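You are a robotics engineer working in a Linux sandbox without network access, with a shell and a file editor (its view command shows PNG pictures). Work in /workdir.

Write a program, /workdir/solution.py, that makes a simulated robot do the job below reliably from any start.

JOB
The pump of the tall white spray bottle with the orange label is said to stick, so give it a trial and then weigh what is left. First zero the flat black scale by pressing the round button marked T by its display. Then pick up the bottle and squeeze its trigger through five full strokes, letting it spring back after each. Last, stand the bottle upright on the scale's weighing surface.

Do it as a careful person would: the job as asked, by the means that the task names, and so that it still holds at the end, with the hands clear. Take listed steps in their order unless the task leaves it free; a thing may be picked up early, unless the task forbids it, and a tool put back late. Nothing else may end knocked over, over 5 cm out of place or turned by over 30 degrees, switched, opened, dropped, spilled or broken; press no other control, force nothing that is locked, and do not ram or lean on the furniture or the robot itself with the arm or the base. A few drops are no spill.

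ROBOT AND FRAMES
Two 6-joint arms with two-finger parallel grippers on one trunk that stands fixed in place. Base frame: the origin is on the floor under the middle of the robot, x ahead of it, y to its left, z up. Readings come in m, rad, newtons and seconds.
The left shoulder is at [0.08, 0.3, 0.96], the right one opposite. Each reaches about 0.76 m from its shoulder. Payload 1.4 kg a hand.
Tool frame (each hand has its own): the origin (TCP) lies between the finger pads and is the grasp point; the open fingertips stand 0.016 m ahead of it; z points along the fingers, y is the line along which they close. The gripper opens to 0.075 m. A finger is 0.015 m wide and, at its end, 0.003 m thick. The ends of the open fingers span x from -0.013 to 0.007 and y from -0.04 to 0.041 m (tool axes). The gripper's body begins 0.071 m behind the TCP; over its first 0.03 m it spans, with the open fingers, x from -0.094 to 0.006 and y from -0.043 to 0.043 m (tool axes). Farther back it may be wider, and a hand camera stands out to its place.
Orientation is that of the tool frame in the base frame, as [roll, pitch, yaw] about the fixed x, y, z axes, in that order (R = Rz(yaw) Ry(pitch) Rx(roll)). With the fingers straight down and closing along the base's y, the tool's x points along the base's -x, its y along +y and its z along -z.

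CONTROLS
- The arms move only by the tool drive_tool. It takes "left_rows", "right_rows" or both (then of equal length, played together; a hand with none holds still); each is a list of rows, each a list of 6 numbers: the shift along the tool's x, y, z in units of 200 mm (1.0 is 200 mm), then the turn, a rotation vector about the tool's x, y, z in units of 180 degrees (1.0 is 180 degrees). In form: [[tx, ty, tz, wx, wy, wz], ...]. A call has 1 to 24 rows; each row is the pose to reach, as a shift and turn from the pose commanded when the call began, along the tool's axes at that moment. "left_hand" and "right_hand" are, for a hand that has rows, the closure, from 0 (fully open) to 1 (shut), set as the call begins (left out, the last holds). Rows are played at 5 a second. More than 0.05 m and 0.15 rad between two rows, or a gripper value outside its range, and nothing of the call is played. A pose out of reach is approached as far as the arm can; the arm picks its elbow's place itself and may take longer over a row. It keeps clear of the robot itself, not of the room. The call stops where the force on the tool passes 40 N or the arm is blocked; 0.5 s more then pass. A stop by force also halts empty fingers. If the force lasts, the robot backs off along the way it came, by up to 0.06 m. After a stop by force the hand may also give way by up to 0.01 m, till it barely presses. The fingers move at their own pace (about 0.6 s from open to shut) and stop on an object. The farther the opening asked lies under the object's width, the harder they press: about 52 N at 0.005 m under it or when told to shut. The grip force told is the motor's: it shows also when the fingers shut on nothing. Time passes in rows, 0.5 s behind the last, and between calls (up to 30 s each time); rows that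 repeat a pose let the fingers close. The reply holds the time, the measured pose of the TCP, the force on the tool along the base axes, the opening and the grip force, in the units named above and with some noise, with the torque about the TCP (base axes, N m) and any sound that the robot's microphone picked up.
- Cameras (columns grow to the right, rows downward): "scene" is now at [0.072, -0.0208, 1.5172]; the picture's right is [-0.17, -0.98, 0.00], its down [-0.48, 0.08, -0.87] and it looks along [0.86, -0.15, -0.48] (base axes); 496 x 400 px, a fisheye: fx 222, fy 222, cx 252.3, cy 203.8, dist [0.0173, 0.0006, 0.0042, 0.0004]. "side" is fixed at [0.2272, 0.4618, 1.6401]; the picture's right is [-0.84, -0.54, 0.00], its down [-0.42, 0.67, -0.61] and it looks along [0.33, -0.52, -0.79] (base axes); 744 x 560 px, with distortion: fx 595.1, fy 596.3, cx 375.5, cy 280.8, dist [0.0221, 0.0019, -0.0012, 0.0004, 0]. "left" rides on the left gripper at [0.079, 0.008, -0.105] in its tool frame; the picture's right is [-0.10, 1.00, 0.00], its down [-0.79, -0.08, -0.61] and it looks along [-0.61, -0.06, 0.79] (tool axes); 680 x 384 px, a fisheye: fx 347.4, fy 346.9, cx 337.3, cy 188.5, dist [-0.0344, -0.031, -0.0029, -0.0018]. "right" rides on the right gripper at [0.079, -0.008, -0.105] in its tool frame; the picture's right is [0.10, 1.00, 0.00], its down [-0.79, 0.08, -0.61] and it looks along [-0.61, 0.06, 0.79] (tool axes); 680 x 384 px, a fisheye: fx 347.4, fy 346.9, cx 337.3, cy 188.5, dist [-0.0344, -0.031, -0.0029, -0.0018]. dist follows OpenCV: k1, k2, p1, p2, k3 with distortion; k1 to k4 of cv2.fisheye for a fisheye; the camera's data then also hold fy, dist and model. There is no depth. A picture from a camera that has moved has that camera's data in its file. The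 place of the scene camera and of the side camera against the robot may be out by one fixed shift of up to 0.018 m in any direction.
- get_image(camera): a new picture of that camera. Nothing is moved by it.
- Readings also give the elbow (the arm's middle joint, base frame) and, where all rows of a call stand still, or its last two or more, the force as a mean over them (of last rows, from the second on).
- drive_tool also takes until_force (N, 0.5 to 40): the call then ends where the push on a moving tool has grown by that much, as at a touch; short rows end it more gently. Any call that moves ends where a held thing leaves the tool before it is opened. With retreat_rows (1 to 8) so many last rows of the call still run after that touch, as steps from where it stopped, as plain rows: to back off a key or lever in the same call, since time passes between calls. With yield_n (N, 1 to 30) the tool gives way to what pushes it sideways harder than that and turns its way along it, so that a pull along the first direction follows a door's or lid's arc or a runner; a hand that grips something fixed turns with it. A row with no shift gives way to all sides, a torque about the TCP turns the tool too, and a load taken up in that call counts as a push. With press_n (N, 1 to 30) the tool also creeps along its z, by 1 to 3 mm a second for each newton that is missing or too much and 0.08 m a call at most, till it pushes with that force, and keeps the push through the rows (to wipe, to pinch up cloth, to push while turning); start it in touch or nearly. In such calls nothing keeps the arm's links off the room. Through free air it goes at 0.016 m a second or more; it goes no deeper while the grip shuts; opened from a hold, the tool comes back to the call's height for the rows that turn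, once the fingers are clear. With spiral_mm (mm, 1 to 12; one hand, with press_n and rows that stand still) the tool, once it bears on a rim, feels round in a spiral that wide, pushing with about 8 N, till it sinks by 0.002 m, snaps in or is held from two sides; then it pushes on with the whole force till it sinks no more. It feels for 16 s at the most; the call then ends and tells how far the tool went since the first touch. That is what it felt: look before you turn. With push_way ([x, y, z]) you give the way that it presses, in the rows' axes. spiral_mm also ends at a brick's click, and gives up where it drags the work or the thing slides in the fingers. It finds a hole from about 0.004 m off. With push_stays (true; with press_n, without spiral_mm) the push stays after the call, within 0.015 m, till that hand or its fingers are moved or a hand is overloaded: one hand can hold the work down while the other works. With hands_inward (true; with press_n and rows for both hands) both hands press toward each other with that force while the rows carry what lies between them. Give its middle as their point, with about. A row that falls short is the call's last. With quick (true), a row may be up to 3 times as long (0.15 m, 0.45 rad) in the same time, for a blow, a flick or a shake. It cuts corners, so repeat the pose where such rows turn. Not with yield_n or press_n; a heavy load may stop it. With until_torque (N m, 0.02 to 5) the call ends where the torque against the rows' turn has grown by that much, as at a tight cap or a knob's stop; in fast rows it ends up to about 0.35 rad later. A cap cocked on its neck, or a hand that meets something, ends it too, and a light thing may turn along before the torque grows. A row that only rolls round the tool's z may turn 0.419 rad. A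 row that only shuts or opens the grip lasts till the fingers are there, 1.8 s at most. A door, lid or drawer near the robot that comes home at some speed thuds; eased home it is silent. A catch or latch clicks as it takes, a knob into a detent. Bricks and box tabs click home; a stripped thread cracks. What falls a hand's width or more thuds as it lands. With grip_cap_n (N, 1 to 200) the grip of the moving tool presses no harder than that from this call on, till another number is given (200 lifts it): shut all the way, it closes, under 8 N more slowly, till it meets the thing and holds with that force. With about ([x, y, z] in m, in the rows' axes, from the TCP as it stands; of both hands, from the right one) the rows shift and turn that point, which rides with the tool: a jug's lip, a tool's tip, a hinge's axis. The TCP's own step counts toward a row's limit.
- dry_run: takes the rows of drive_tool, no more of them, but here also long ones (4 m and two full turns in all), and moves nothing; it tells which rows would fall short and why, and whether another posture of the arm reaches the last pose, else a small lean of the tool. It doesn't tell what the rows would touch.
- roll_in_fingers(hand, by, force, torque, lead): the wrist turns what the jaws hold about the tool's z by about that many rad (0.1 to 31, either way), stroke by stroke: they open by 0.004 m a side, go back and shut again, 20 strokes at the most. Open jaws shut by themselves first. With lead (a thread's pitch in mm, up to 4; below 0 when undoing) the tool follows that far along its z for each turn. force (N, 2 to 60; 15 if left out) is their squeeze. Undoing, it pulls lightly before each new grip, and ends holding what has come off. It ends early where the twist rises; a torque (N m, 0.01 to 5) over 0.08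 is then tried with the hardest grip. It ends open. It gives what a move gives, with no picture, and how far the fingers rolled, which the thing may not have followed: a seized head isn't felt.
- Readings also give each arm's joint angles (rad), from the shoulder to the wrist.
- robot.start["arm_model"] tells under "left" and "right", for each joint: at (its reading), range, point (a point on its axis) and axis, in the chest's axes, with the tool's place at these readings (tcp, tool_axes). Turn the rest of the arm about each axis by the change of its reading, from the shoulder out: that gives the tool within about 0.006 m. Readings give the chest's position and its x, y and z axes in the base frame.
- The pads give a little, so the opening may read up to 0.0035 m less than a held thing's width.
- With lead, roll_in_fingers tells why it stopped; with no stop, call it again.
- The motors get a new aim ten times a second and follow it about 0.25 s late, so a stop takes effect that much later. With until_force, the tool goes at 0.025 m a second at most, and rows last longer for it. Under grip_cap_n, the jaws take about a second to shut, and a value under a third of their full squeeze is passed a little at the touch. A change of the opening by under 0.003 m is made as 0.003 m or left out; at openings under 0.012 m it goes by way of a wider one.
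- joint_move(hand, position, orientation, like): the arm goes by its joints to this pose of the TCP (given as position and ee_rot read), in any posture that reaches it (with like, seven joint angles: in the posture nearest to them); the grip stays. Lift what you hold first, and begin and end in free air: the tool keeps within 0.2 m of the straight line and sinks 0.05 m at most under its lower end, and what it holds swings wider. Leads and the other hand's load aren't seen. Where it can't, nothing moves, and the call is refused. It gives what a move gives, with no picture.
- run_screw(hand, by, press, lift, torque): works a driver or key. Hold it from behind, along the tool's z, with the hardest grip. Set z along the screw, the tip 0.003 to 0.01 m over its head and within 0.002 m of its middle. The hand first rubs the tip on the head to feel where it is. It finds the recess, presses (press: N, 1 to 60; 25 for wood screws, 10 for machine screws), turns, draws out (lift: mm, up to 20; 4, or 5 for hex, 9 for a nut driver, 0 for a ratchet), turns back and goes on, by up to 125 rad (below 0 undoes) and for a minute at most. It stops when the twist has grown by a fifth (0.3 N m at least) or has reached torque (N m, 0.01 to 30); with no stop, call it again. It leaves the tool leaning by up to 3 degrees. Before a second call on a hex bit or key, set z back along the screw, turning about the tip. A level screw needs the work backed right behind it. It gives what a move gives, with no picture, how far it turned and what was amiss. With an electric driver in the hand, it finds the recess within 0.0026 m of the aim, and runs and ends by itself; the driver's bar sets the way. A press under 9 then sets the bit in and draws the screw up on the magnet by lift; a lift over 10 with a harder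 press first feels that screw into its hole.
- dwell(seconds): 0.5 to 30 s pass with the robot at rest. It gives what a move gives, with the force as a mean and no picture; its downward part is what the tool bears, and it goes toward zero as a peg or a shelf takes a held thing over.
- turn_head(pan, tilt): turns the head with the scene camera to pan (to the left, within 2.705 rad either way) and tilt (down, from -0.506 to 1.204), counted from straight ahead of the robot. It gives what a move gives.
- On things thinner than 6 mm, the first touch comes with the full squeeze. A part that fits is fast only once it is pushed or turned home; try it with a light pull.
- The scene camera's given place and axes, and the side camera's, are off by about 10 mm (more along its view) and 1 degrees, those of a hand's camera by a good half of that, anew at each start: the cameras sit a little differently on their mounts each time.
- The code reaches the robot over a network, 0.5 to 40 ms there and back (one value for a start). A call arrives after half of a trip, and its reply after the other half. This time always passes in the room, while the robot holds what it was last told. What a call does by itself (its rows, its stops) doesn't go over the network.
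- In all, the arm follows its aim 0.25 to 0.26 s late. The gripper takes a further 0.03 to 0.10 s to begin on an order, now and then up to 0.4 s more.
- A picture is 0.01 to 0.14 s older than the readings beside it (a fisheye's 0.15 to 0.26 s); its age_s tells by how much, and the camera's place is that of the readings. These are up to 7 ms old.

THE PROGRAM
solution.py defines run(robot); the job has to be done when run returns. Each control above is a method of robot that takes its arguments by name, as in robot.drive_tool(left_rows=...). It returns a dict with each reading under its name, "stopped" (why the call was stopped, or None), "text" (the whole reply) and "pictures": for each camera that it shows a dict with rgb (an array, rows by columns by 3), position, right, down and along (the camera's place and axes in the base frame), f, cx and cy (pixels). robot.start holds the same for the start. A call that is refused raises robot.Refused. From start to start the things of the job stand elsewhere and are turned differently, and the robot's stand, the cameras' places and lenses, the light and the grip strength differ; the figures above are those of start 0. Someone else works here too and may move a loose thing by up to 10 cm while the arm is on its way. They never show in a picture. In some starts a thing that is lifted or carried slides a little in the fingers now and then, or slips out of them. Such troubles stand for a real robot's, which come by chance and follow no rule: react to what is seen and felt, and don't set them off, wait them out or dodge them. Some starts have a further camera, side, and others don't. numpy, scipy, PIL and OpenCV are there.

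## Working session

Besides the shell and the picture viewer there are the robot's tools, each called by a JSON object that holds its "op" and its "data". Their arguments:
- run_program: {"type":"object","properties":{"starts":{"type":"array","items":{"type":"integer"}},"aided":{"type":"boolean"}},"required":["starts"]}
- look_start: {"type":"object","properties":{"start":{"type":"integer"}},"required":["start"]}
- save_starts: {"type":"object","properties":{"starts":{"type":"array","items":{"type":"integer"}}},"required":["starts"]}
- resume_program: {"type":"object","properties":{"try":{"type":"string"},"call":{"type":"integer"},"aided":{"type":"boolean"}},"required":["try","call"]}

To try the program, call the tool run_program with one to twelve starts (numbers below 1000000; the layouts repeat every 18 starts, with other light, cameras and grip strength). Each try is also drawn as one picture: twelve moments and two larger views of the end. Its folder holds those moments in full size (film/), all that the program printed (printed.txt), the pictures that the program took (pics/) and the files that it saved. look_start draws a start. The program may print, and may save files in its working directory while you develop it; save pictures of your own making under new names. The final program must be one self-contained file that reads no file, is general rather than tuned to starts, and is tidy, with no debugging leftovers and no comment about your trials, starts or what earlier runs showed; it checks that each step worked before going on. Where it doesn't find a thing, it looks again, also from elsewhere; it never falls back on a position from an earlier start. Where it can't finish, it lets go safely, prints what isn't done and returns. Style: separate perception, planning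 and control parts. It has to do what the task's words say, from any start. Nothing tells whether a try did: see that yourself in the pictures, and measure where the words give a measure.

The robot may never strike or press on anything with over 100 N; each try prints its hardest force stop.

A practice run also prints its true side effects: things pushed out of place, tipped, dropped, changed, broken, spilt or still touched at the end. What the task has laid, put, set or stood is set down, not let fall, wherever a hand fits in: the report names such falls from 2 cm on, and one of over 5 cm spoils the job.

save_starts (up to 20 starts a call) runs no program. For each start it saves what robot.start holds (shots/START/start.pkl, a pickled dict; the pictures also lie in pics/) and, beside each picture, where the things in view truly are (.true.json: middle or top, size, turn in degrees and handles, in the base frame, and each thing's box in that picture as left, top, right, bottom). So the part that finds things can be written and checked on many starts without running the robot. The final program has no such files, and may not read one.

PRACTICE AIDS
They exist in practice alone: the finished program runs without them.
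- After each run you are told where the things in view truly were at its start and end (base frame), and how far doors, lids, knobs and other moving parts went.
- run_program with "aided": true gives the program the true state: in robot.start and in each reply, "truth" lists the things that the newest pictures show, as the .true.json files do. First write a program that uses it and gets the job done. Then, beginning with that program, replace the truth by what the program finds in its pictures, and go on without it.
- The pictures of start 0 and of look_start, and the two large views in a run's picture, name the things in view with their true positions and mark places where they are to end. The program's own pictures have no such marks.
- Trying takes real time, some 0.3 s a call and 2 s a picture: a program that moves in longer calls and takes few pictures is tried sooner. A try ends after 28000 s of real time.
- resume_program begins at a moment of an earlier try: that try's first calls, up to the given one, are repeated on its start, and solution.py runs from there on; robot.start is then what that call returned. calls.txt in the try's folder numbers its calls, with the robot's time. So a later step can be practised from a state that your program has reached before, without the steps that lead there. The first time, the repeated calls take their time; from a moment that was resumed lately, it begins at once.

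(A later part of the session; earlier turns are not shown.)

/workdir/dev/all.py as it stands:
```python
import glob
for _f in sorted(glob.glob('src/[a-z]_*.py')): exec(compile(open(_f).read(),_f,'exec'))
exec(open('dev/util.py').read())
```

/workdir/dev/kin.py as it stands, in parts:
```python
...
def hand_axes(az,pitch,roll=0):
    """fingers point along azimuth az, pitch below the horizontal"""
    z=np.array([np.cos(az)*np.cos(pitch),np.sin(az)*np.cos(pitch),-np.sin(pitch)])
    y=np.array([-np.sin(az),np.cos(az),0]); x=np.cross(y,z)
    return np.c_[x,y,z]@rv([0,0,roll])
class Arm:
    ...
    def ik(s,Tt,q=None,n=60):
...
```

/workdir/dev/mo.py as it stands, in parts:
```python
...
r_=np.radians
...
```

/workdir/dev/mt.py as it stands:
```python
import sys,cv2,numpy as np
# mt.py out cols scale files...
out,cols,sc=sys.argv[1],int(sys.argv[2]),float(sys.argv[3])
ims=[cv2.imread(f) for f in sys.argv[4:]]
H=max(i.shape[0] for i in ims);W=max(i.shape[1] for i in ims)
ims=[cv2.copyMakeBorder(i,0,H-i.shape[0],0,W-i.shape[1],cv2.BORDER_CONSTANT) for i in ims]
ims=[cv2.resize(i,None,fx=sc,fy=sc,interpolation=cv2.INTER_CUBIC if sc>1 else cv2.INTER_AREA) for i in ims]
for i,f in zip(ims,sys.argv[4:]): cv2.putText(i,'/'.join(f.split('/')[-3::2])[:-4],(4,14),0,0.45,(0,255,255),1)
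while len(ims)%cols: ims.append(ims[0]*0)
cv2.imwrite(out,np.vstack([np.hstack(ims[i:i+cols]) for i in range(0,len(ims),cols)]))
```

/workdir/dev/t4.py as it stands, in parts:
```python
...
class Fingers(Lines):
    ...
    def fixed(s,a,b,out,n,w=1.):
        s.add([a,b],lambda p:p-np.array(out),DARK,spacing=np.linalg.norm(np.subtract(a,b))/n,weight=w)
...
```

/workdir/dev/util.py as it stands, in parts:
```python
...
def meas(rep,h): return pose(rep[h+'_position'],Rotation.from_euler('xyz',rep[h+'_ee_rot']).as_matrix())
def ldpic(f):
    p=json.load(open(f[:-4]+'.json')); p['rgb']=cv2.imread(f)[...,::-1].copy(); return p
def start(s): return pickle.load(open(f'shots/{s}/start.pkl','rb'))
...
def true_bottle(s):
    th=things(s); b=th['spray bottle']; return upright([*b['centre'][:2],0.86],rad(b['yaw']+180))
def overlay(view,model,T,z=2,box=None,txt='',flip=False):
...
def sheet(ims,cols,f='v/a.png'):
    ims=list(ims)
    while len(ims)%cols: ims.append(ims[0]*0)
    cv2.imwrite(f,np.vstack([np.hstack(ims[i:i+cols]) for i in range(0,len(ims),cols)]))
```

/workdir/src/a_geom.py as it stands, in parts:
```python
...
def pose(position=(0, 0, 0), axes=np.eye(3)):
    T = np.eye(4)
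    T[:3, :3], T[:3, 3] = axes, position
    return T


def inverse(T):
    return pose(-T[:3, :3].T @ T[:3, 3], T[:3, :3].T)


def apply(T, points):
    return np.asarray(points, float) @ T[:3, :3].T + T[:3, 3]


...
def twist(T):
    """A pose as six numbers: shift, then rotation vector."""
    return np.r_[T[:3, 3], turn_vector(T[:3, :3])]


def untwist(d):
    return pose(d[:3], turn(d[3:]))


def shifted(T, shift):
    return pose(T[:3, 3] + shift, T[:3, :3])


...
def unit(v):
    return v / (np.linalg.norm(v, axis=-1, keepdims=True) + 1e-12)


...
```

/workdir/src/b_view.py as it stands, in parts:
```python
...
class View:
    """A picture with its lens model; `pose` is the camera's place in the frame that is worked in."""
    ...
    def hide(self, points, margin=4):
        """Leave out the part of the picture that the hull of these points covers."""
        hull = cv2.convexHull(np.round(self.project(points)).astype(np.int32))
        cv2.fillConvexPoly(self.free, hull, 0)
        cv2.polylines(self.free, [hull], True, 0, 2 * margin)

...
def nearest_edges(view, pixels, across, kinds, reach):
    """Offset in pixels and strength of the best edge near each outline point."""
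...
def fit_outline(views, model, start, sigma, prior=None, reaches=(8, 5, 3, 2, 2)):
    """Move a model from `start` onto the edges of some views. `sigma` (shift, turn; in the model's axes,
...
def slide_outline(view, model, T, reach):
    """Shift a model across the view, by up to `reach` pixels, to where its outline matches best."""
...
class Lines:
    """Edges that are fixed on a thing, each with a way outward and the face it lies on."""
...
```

View /workdir/v/a.png

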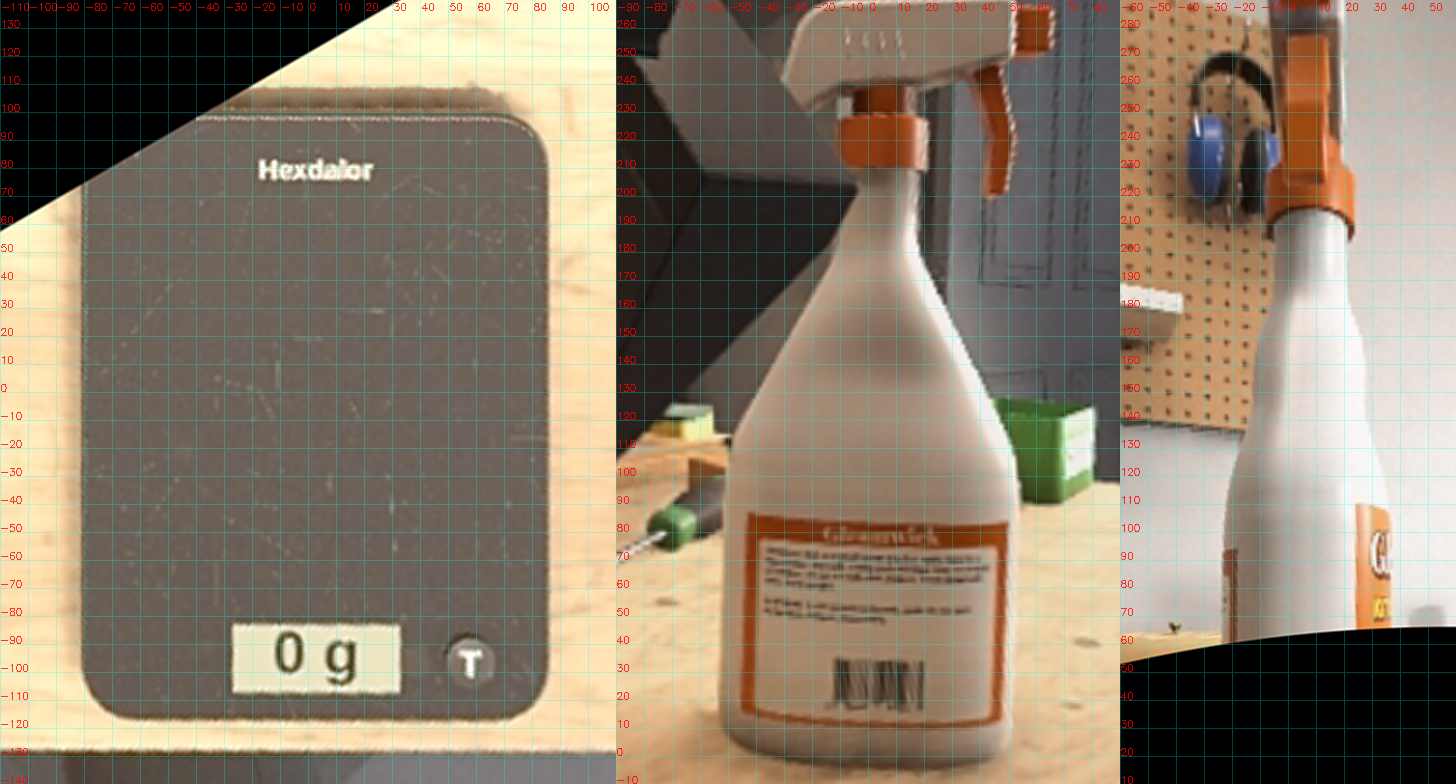

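```bash
cd /workdir; cat > dev/bmodel.py <<'E'
class Solid:
    """A thing made of lofted parts, whose outline depends on where it is seen from."""
    CELL = 0.001

    def __init__(self, low, high, fixed=None):
        self.low = np.array(low)
        self.cells = np.zeros(np.ceil((high - self.low) / self.CELL).astype(int), np.uint8)
        self.rows = np.zeros((0, 14))
        self.fixed=fixed; self.counts=[]

    def add(self, rings, axis, kind, spacing=0.003):
        """Join rings of corners (each level along `axis`, anticlockwise about it) into a part."""
        ahead = np.roll(rings, -1, 1)
        sides = unit(np.cross(ahead[:-1] - rings[1:], ahead[1:] - rings[:-1]))
        cap = np.zeros_like(rings[:1])
        cap[..., axis] = 1
        faces = np.concatenate([-cap, sides, cap])
        edges = np.vstack([np.concatenate([rings, ahead, faces[:-1], faces[1:]], 2).reshape(-1, 12),
                           np.concatenate([rings[:-1], rings[1:], np.roll(sides, 1, 1), sides], 2).reshape(-1, 12)])
        run = edges[:, 3:6] - edges[:, :3]
        counts = np.maximum(1, np.round(np.linalg.norm(run, axis=1) / spacing)).astype(int)
        if self.fixed: counts=self.fixed[len(self.counts)]
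        self.counts.append(counts)
        along = np.concatenate([(np.arange(n) + 0.5) / n for n in counts])[:, None]
        edges, run, step = (np.repeat(a, counts, 0) for a in (edges, run, run / counts[:, None]))
        self.rows = np.vstack([self.rows, np.c_[edges[:, :3] + along * run, step, edges[:, 6:],
                                                np.full(len(edges), kind),np.full(len(edges),len(self.counts))]])
        if self.fixed: return
        grid = (rings - self.low) / self.CELL
        levels, others = grid[:, 0, axis], [a for a in (2, 1, 0) if a != axis]
        slices = np.moveaxis(self.cells, axis, 0)
        for level in range(int(np.ceil(levels[0])), int(levels[-1]) + 1):
            at = np.interp(level, levels, np.arange(len(levels)))
            below = min(int(at), len(levels) - 2)
            ring = grid[below] + (at - below) * (grid[below + 1] - grid[below])
            slices[level] = cv2.fillPoly(slices[level].copy(), [np.round(ring[:, others]).astype(np.int32)], kind)

    def first_met(self, points, ways):
        """What a ray from each point meets first (0 for nothing)."""
        cells = np.round((points[:, None] + np.arange(0, 0.2, 0.0025)[:, None] * ways[:, None] - self.low) / self.CELL)
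        cells = np.clip(cells.astype(int), 0, np.array(self.cells.shape) - 1)
        met = self.cells[cells[..., 0], cells[..., 1], cells[..., 2]]
        return met[np.arange(len(met)), np.argmax(met > 0, 1)]

    def outline(self, eye):
        sight = unit(eye - self.rows[:, :3])
        first, second = (np.sum(sight * self.rows[:, i:i + 3], 1, keepdims=True) for i in (6, 9))
        rim = (first * second < 0)[:, 0]
        rows, sight = self.rows[rim], sight[rim]
        normals = unit(rows[:, 6:9] * abs(second[rim]) + rows[:, 9:12] * abs(first[rim]))
        lengths = np.linalg.norm(np.cross(rows[:, 3:6], sight), axis=1)
        kinds, beside = rows[:, 12].astype(int), rows[:, :3] + 0.0018 * normals
        behind = self.first_met(beside, -sight)
        normals[behind == ORANGE] *= -1
        shows = (self.first_met(beside, sight) == 0) & (behind != kinds)
        kinds[behind == ORANGE] = ORANGE
        self.idx=np.nonzero(rim)[0][shows]
        return rows[shows, :3], normals[shows], kinds[shows], lengths[shows]

def oval_rings(sections, corners=28):
    """Rings from rows of (height, half length, half width, squareness), in mm."""
    a = (np.arange(corners) + 0.5) * 2 * np.pi / corners
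    return np.array([np.c_[length * np.sign(np.cos(a)) * abs(np.cos(a)) ** (2 / power),
                           width * np.sign(np.sin(a)) * abs(np.sin(a)) ** (2 / power), np.full(corners, z)]
                     for z, length, width, power in sections]) / 1000

def plate_rings(profile, half_widths):
    """Two rings from a side profile (x, z; clockwise), in mm."""
    profile=np.asarray(profile,float)
    return np.array([np.c_[profile[:, 0], np.full(len(profile), y), profile[:, 1]]
                     for y in (-half_widths, half_widths)]) / 1000

ZS=[0,4,12,50,90,104,116,128,140,152,164,174,184,196,212]
P0=dict(
 a=[48,51.5,52.5,52.5,52.5,52,48,41,34,27,20.5,16,13.5,13,13],
 b=[24,27.5,29,29,29,28.5,26.5,23,20,19,17.5,15,13.3,13,13],
 n=[2.7,2.4],
 collar=[15.5,210.5,229.5,10],
 trig=[[29.5,244],[38,247],[43.5,224],[41.5,204],[35,203],[36,223]], tw=[6.],
 noz=[42,55,250,267,8],
 head=[[-38.5,232],[-33,258],[-28,266],[-22,269],[41.5,270],[42,249],[9,240],[-17,240],[-32,227]], hw=[12.],
 lab=[47,8,100,45,13,85])
def flat(P): return np.concatenate([np.ravel(P[k]) for k in P0]).astype(float)
def unflat(x):
    P={};i=0
    for k in P0:
        n=np.size(P0[k]); P[k]=x[i:i+n].reshape(np.shape(P0[k])); i+=n
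    return P
class BottleModel:
    pivot=np.array([0,0,0.2])
    def __init__(s,P,fixed=None):
        S=s.solid=Solid((-0.06,-0.034,-0.003),(0.065,0.034,0.276),fixed)
        ns=np.interp(ZS,[0,104,140,184],[P['n'][0],P['n'][0],P['n'][1],2])
        S.add(oval_rings(zip(ZS,P['a'],P['b'],ns)),2,WHITE,0.004)
        r,z0,z1,r2=P['collar']
        S.add(oval_rings([(z0,r,r,2),(z1,r,r,2)],20),2,ORANGE,0.002)
        S.add(oval_rings([(z1,r2,r2,2),(245,r2,r2,2)],16),2,ORANGE,0.002)
        S.add(plate_rings(P['trig'],P['tw'][0]),1,ORANGE,0.002)
        x0,x1,z0_,z1_,w=P['noz']
        S.add(plate_rings([[x0,z0_],[x0,z1_],[x1,z1_],[x1,z0_]],w),1,ORANGE,0.002)
        S.add(plate_rings(P['head'],P['hw'][0]),1,WHITE,0.0025)
        L=s.lines=Lines(); n=P['n'][0]; a=P['a'][3]; b=P['b'][3]
        def surf(x,z,sg): return np.array([x,sg*b*(1-abs(x/a)**n)**(1/n),z])/1000
        face=lambda p:unit(np.sign(p)*abs(p/[a,b,1]*1000)**(n-1)/[a,b,np.inf])
        for sg,(w,za,zb) in zip((SIDE,-SIDE),np.reshape(P['lab'],(2,3))):
            xs=np.linspace(-w,w,19); zs=np.linspace(za,zb,19)
            c=[surf(x,za,sg) for x in xs[:-1]]+[surf(w,z,sg) for z in zs[:-1]]+[surf(-x,zb,sg) for x in xs[:-1]]+[surf(-w,z,sg) for z in zs[:0:-1]]
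            L.add(c,lambda p:np.c_[p[:,:2]*[0,1],np.full(len(p),0.05)],ORANGE,face,True,0.1)
        t=np.arange(24)*np.pi/12
        L.add(np.c_[r*np.cos(t),r*np.sin(t),np.full(24,z0)]/1000,lambda p:p+UP,ORANGE,lambda p:unit(p*[1,1,0]),True,0.1)
    def points(s): return np.vstack([s.solid.rows[:,:3],s.lines.rows[:,:3]])
    def outline(s,eye):
        A=s.solid.outline(eye); B=s.lines.outline(eye)
        sight=unit(eye-B[0]); ok=s.solid.first_met(B[0]+0.004*sight+0.002*unit(B[0]*[1,1,0]),sight)==0
        sg=unit(eye-s.lines.rows[:,:3]); idx=np.nonzero(np.sum(sg*s.lines.rows[:,9:12],1)>0.1)[0][ok]
        s.idx=np.r_[s.solid.idx,idx+len(s.solid.rows)]
        return tuple(np.concatenate([x,y[ok]]) for x,y in zip(A,B))
SIDE=1
E
cat > src/c_models.py <<'E'
class FingerModel(Lines):
    """Outline of the two open fingers, in the tool frame."""
    OUTER = np.array([[6.5, 2.8, 15], [6.5, 7.3, -10.5], [6.5, 24, -50.8]]) / 1000
    INNER = np.array([[-8.3, 0, 14], [-31.3, 1, -12], [-49.2, 2, -34]]) / 1000
    END = np.array([[6.5, 0.3, 16], [6.5, 2, 16]]) / 1000

    def __init__(self, opening, camera):
        super().__init__()
        self.pivot = camera
        for side in (-1, 1):
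            for corners, outward, weight in ((self.OUTER, (0, side, 0), 1), (self.INNER, (0, -side, 0), 1),
                                             (self.END, UP, 4)):
                self.add((corners + [0, opening / 2, 0]) * [1, side, 1], lambda p: p - outward, DARK,
                         spacing=0.003 / weight, weight=weight)


def calibrate_mount(picture, nominal, opening):
    """Fit of a hand camera's true place in its tool frame, from the fingers that it sees."""
    view = View(picture)
    view.pose = nominal
    model = FingerModel(opening, nominal[:3, 3])
    fits = [fit_outline([view], model, slide_outline(view, model, pose(nominal[:3, 2] * depth), 40),
                        [0.006] * 3 + [rad(0.6)] * 3, np.eye(4), (12, 8, 5, 3, 2, 2))
            for depth in (-0.008, 0.0, 0.008)]
    best = max(fits, key=lambda f: f.match)
    return Fit(inverse(best.pose) @ nominal, best.match)


def hide_gripper(view, tool, opening):
    """Leave the camera's own gripper out of a hand view."""
    for side in (-1, 1):
        finger = np.vstack([FingerModel.OUTER, FingerModel.INNER, [[0.0065, 0.024, -0.07], [-0.06, 0.002, -0.05]]])
        view.hide(apply(tool, (finger + [0, opening / 2, 0]) * [1, side, 1]))
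    view.hide(apply(tool, [[x, y, z] for x, z in ((0.0065, -0.059), (-0.04, -0.07), (0.0065, -0.09))
                           for y in np.linspace(-0.06, 0.06, 5)]))


E
cat >> dev/util.py <<'E'
NOM={h:untwist(np.mean([twist(inverse(meas(start(s),h))@View(start(s)['pictures'][h]).pose) for s in range(6)],0)) for h in('left','right')}
_M={}
def mount(d,h):
    if (d,h) not in _M: _M[d,h]=calibrate_mount(ldpic(f'{d}/pics/000_{h}.png'),NOM[h],0.075).pose
    return _M[d,h]
def handview(f,opening=0.075):
    h='left' if 'left' in f else 'right'; v=View(ldpic(f)); tool=v.pose@inverse(NOM[h])
    v.pose=tool@mount(f.split('/pics')[0],h); v.tool=tool; hide_gripper(v,tool,opening); v.name=f.replace('runs/','').replace('/pics','').replace('start','s')[:-4]; return v
class SideView(View):
    def __init__(s,p): super().__init__(p); s.free[:]=1
    def project(s,P):
        L=(np.asarray(P,float)-s.pose[:3,3])@s.pose[:3,:3]; x=L[...,0]/L[...,2];y=L[...,1]/L[...,2];r2=x*x+y*y;k=s.dist;g=1+r2*(k[0]+r2*k[1])
        return np.stack([x*g+2*k[2]*x*y+k[3]*(r2+2*x*x),y*g+k[2]*(r2+2*y*y)+2*k[3]*x*y],-1)*s.focal+s.centre
    def rays(s,px): return unit(np.r_[(px-s.centre)/s.focal,1])@s.pose[:3,:3].T
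E
cat > dev/t6.py <<'E'
exec(open('dev/all.py').read()); exec(open('dev/bmodel.py').read())
import re
V=[]
for d in sorted(glob.glob('runs/00[23]_*')):
    s=int(d.split('start')[1])
    fs=sorted(glob.glob(d+'/pics/*right.png'))[1:]
    for f in fs:
        if s==2 and int(f.split('/')[-1][:3])<15: continue
        v=handview(f); v.T=true_bottle(s); v.sig=[0.015]*3+[rad(4)]*3; V.append(v)
for s in range(18):
    v=SideView(start(s)['pictures']['side']); v.T=true_bottle(s); v.sig=[0.012]*3+[rad(1)]*3; v.name=f'side{s}'; V.append(v)
x=flat(P0); x0=x.copy()
sp={k:np.full(np.shape(P0[k]),3.) for k in P0}; sp['n'][:]=0.3; sp['b'][2:5]=0.1; sp['head'][4,1]=0.1
sp=flat(sp); n=len(x)
for it in range(7):
    m=BottleModel(unflat(x)); pts=m.points()
    dP=np.array([(BottleModel(unflat(x+1e-2*e),m.solid.counts).points()-pts)/1e-2 for e in np.eye(n)])
    H=np.diag(1/sp**2); g=-(x-x0)/sp**2; t0=time.time()
    for v in V:
        if it in(0,2):
            c=[fit_outline([v],m,slide_outline(v,m,shifted(v.T,d*unit(v.T[:3,3]+[0,0,.2]-v.pose[:3,3])),40),v.sig,v.T,(10,8,5,3,2,2)) for d in(-0.012,0,0.012)]
            v.fit=max(c,key=lambda f:f.support)
        else: v.fit=fit_outline([v],m,v.fit.pose,v.sig,v.T,(4,3,2))
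        if v.fit.match<0.25: continue
        T=v.fit.pose; P,N,K,Ln=m.outline(apply(inverse(T),v.pose[:3,3])); idx=m.idx
        W=apply(T,P); px=v.project(W); ac=unit(v.project(apply(T,P+1e-4*N))-px)
        o,st=nearest_edges(v,px,ac,K,4); w=st/(1+(o/1.2)**2)**2*0.15*Ln*v.focal[0]/np.linalg.norm(W-v.pose[:3,3],axis=1)
        G=np.stack([np.sum((v.project(apply(T,P+1e-5*e))-px)*ac,1)/1e-5 for e in np.eye(3)],1)
        Jp=np.einsum('ni,kni->nk',G,dP[:,idx]); pv=pose(m.pivot)
        Jt=np.c_[G,np.cross(P-m.pivot,G)]
        S=np.diag(1/np.array(v.sig)**2); off=twist(inverse(v.T@pv)@T@pv); v.off=off
        A=Jt.T@(Jt*w[:,None])+S; B=Jt.T@(Jp*w[:,None]); b=Jt.T@(w*o)-S@off
        H+=Jp.T@(Jp*w[:,None])-B.T@np.linalg.solve(A,B); g+=Jp.T@(w*o)-B.T@np.linalg.solve(A,b)
    x=x+np.linalg.solve(H,g); print(it,np.mean([v.fit.match for v in V]),time.time()-t0)
P=unflat(x); pickle.dump(P,open('dev/P.pkl','wb'))
for k in P: print(k,P[k].round(1).tolist())
print('side off',np.mean([v.off for v in V[-18:] if hasattr(v,'off')],0)*np.r_[[1000]*3,[57.3]*3])
print('side depth err',np.mean([np.linalg.norm(apply(v.fit.pose,m.pivot)-v.pose[:3,3])/np.linalg.norm(apply(v.T,m.pivot)-v.pose[:3,3]) for v in V[-18:]]))
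print(np.sort([round(v.fit.match,2) for v in V]))
sheet([overlay(v,m,v.fit.pose,2,(320,560),f'{v.name} {v.fit.match:.2f}',flip='side' not in v.name) for v in V[1::8]],6)
E
python3 dev/t6.py
```

```text
0 0.35384755907062726 11.87574553489685
1 0.40956049254487287 2.0378012657165527
2 0.4548980640550337 12.244728088378906
3 0.4695401703764375 2.0524418354034424
4 0.47120628812495363 1.99912691116333
5 0.4693711832059553 1.9215826988220215
6 0.4690039313134357 1.9279534816741943
a [48.7, 51.4, 52.1, 53.0, 52.6, 51.9, 47.9, 41.3, 35.0, 28.6, 22.1, 16.7, 13.6, 13.4, 13.6]
b [24.7, 27.4, 29.0, 29.0, 29.0, 28.3, 26.2, 22.6, 20.0, 20.4, 19.8, 16.8, 13.8, 13.5, 13.5]
n [2.6, 2.6]
collar [16.1, 208.4, 226.6, 10.8]
trig [[31.0, 245.3], [39.3, 247.4], [46.3, 220.8], [43.3, 201.8], [38.6, 201.4], [39.2, 222.9]]
tw [6.1]
noz [42.1, 57.1, 252.4, 266.9, 7.1]
head [[-39.2, 230.5], [-31.9, 258.1], [-28.0, 263.7], [-21.7, 266.6], [42.6, 270.0], [43.6, 249.5], [11.8, 239.3], [-15.6, 237.6], [-32.9, 226.1]]
hw [10.9]
lab [48.8, 14.5, 100.9, 45.0, 16.4, 87.5]
side off [-2.711  2.636 -2.933  0.266  0.035 -0.021]
side depth err 1.0009933934245758
[0.27 0.28 0.3  0.34 0.35 0.35 0.36 0.37 0.37 0.38 0.38 0.4  0.4  0.4  0.4  0.41 0.41 0.41 0.41 0.41 0.41 0.41 0.42 0.42 0.42 0.42 0.42 0.42 0.43 0.43 0.43 0.44 0.44 0.44 0.45 0.45 0.45 0.45 0.46
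 0.46 0.46 0.46 0.47 0.47 0.47 0.47 0.47 0.47 0.47 0.48 0.48 0.48 0.49 0.49 0.49 0.5  0.5  0.5  0.5  0.5  0.51 0.51 0.51 0.52 0.52 0.52 0.52 0.52 0.52 0.53 0.53 0.53 0.54 0.54 0.54 0.55 0.55 0.55
 0.56 0.56 0.58 0.58 0.58 0.58 0.58 0.59 0.59 0.59 0.6  0.66]
```

View /workdir/v/a.png

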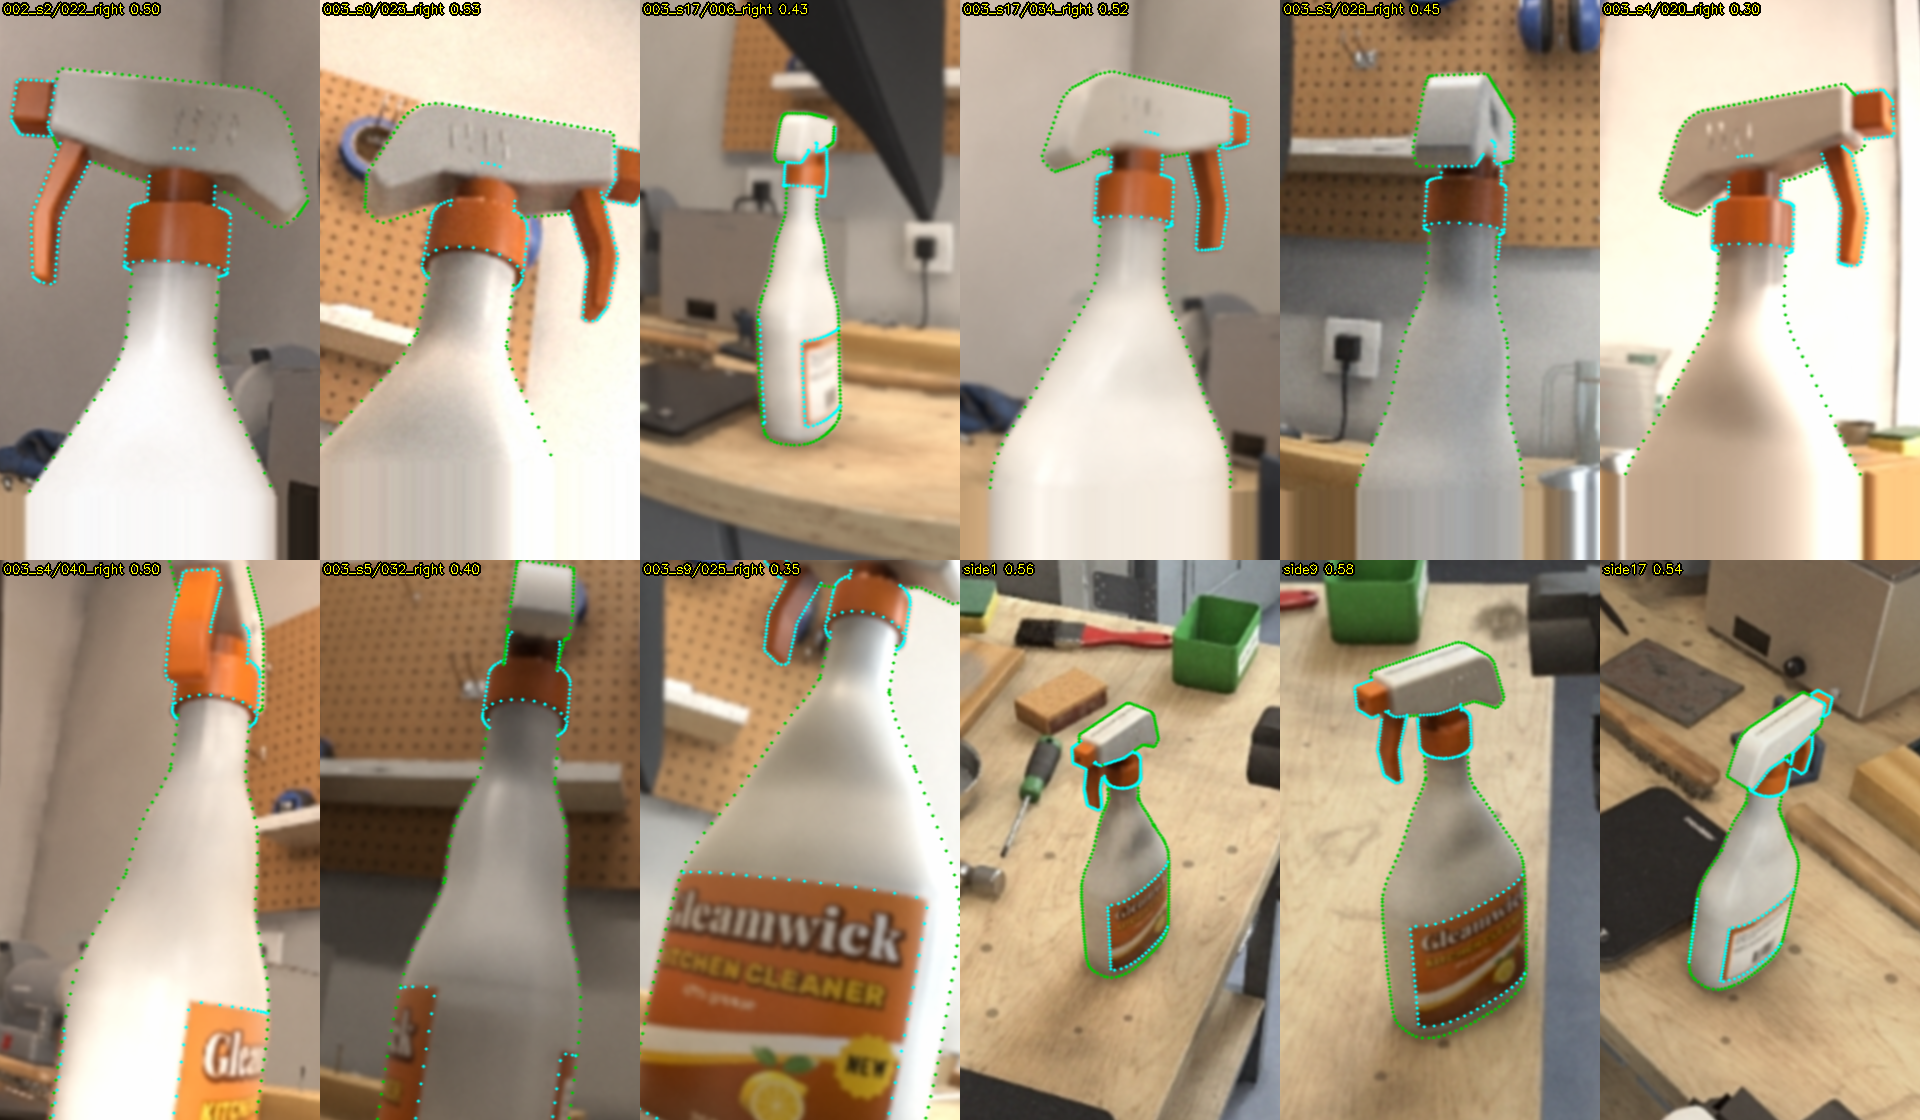

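```bash
cd /workdir
cat > dev/t1.py <<'E'
import pickle,sys; sys.path.insert(0,'dev')
from kin import *
d=pickle.load(open('shots/0/start.pkl','rb'))
A={h:Arm(d['arm_model'][h],np.array(d['chest position'])) for h in('left','right')}
r=np.radians
def win(h,p,z,pit):
    ok=[az for az in range(-110,111,5) if A[h].ik(pose([*p,z],hand_axes(r(az),r(pit))),n=40)[1]<1e-3]
    return (ok[0],ok[-1]) if ok else None
for p in [(0.725,-0.04),(0.697,-0.187),(0.78,-0.1),(0.554,-0.284)]:
    print('R',p,[(z,pit,win('right',p,z,pit)) for z,pit in((1.135,0),(1.135,-10),(1.135,10),(1.07,0))])
for p in [(0.67,-0.07),(0.62,-0.12),(0.57,-0.12),(0.62,-0.02),(0.733,0.1)]:
    print('L',p,[(z,pit,win('left',p,z,pit)) for z,pit in((1.135,0),(1.18,0),(1.18,-10))])
    print('R',p,[(z,pit,win('right',p,z,pit)) for z,pit in((1.135,0),(1.07,0))])
E
python3 dev/t1.py
```

```text
R (0.725, -0.04) [(1.135, 0, (0, 40)), (1.135, -10, (-10, 55)), (1.135, 10, None), (1.07, 0, (-10, 55))]
R (0.697, -0.187) [(1.135, 0, (-40, 60)), (1.135, -10, (-45, 65)), (1.135, 10, (-25, 45)), (1.07, 0, (-50, 70))]
R (0.78, -0.1) [(1.135, 0, None), (1.135, -10, (10, 25)), (1.135, 10, None), (1.07, 0, (5, 30))]
R (0.554, -0.284) [(1.135, 0, (-65, 70)), (1.135, -10, (-60, 60)), (1.135, 10, (-65, 65)), (1.07, 0, (-65, 70))]
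L (0.67, -0.07) [(1.135, 0, (-50, -10)), (1.18, 0, None), (1.18, -10, (-55, -10))]
R (0.67, -0.07) [(1.135, 0, (-30, 70)), (1.07, 0, (-35, 80))]
L (0.62, -0.12) [(1.135, 0, (-65, -10)), (1.18, 0, (-45, -25)), (1.18, -10, (-65, -10))]
R (0.62, -0.12) [(1.135, 0, (-50, 85)), (1.07, 0, (-50, 85))]
L (0.57, -0.12) [(1.135, 0, (-85, 5)), (1.18, 0, (-75, -5)), (1.18, -10, (-85, 5))]
R (0.57, -0.12) [(1.135, 0, (-50, 85)), (1.07, 0, (-50, 85))]
L (0.62, -0.02) [(1.135, 0, (-80, 20)), (1.18, 0, (-70, 10)), (1.18, -10, (-80, 20))]
R (0.62, -0.02) [(1.135, 0, (-30, 85)), (1.07, 0, (-40, 95))]
L (0.733, 0.1) [(1.135, 0, (-45, 10)), (1.18, 0, (-25, -10)), (1.18, -10, (-45, 10))]
R (0.733, 0.1) [(1.135, 0, None), (1.07, 0, None)]
```

```bash
cd /workdir && ls -la . src dev && cat src/a_geom.py
```

```text
.:
total 60
drwxr-xr-x  9 agent agent 4096 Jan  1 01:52 .
drwxr-xr-x 22 root  root  4096 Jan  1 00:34 ..
-rw-r--r--  1 agent agent  758 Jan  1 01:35 crop.py
drwxr-xr-x  2 agent agent 4096 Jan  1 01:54 dev
-rw-r--r--  1 agent agent  669 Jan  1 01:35 mont.py
drwxr-xr-x  2 agent agent 4096 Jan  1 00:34 pics
drwxr-xr-x  9 agent agent 4096 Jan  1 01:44 runs
drwxr-xr-x 20 agent agent 4096 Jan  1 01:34 shots
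-rw-r--r--  1 agent agent 4756 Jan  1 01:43 solution.py
drwxr-xr-x  2 agent agent 4096 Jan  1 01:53 src
drwxr-xr-x  3 agent agent 4096 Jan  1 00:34 start0
-rw-r--r--  1 agent agent  656 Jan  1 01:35 summ.py
drwxr-xr-x  2 agent agent 4096 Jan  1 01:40 v

dev:
total 76
drwxr-xr-x 2 agent agent 4096 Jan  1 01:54 .
drwxr-xr-x 9 agent agent 4096 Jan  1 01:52 ..
-rw-r--r-- 1 agent agent 1115 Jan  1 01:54 P.pkl
-rw-r--r-- 1 agent agent  133 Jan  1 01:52 all.py
-rw-r--r-- 1 agent agent 6837 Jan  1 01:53 bmodel.py
-rw-r--r-- 1 agent agent 2185 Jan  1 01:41 cam.py
-rw-r--r-- 1 agent agent 1124 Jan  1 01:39 e1.py
-rw-r--r-- 1 agent agent 1312 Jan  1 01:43 e2.py
-rw-r--r-- 1 agent agent 1627 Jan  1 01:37 kin.py
-rw-r--r-- 1 agent agent 1817 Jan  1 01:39 mo.py
-rw-r--r-- 1 agent agent  663 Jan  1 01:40 mt.py
-rw-r--r-- 1 agent agent  789 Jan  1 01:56 t1.py
-rw-r--r-- 1 agent agent  688 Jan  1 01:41 t2.py
-rw-r--r-- 1 agent agent 1120 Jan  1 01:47 t3.py
-rw-r--r-- 1 agent agent 3210 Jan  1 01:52 t4.py
-rw-r--r-- 1 agent agent  834 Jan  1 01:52 t5.py
-rw-r--r-- 1 agent agent 2589 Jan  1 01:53 t6.py
-rw-r--r-- 1 agent agent 2581 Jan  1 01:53 util.py

src:
total 28
drwxr-xr-x 2 agent agent 4096 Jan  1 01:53 .
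drwxr-xr-x 9 agent agent 4096 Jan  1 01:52 ..
-rw-r--r-- 1 agent agent 1572 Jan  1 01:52 a_geom.py
-rw-r--r-- 1 agent agent 9965 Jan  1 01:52 b_view.py
-rw-r--r-- 1 agent agent 1841 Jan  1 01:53 c_models.py
import cv2
import numpy as np
from scipy.spatial.transform import Rotation

rad = np.radians
UP = np.array([0.0, 0.0, 1.0])


class Failure(Exception):
    """A step could not be done."""


# ======================================================================== geometry

def pose(position=(0, 0, 0), axes=np.eye(3)):
    T = np.eye(4)
    T[:3, :3], T[:3, 3] = axes, position
    return T


def inverse(T):
    return pose(-T[:3, :3].T @ T[:3, 3], T[:3, :3].T)


def apply(T, points):
    return np.asarray(points, float) @ T[:3, :3].T + T[:3, 3]


def turn(vector):
    return Rotation.from_rotvec(vector).as_matrix()


def turn_vector(axes):
    return Rotation.from_matrix(axes).as_rotvec()


def twist(T):
    """A pose as six numbers: shift, then rotation vector."""
    return np.r_[T[:3, 3], turn_vector(T[:3, :3])]


def untwist(d):
    return pose(d[:3], turn(d[3:]))


def shifted(T, shift):
    return pose(T[:3, 3] + shift, T[:3, :3])


def upright(position, heading):
    return pose(position, turn(UP * heading))


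def heading_of(vector):
    return np.arctan2(vector[1], vector[0])


def wrap(angle):
    return (angle + np.pi) % (2 * np.pi) - np.pi


def unit(v):
    return v / (np.linalg.norm(v, axis=-1, keepdims=True) + 1e-12)


def hand_axes(heading, pitch):
    """Tool axes with the fingers along a heading, pitched down, and closing level."""
    z = np.array([np.cos(heading) * np.cos(pitch), np.sin(heading) * np.cos(pitch), -np.sin(pitch)])
    y = np.array([-np.sin(heading), np.cos(heading), 0.0])
    return np.c_[np.cross(y, z), y, z]
```

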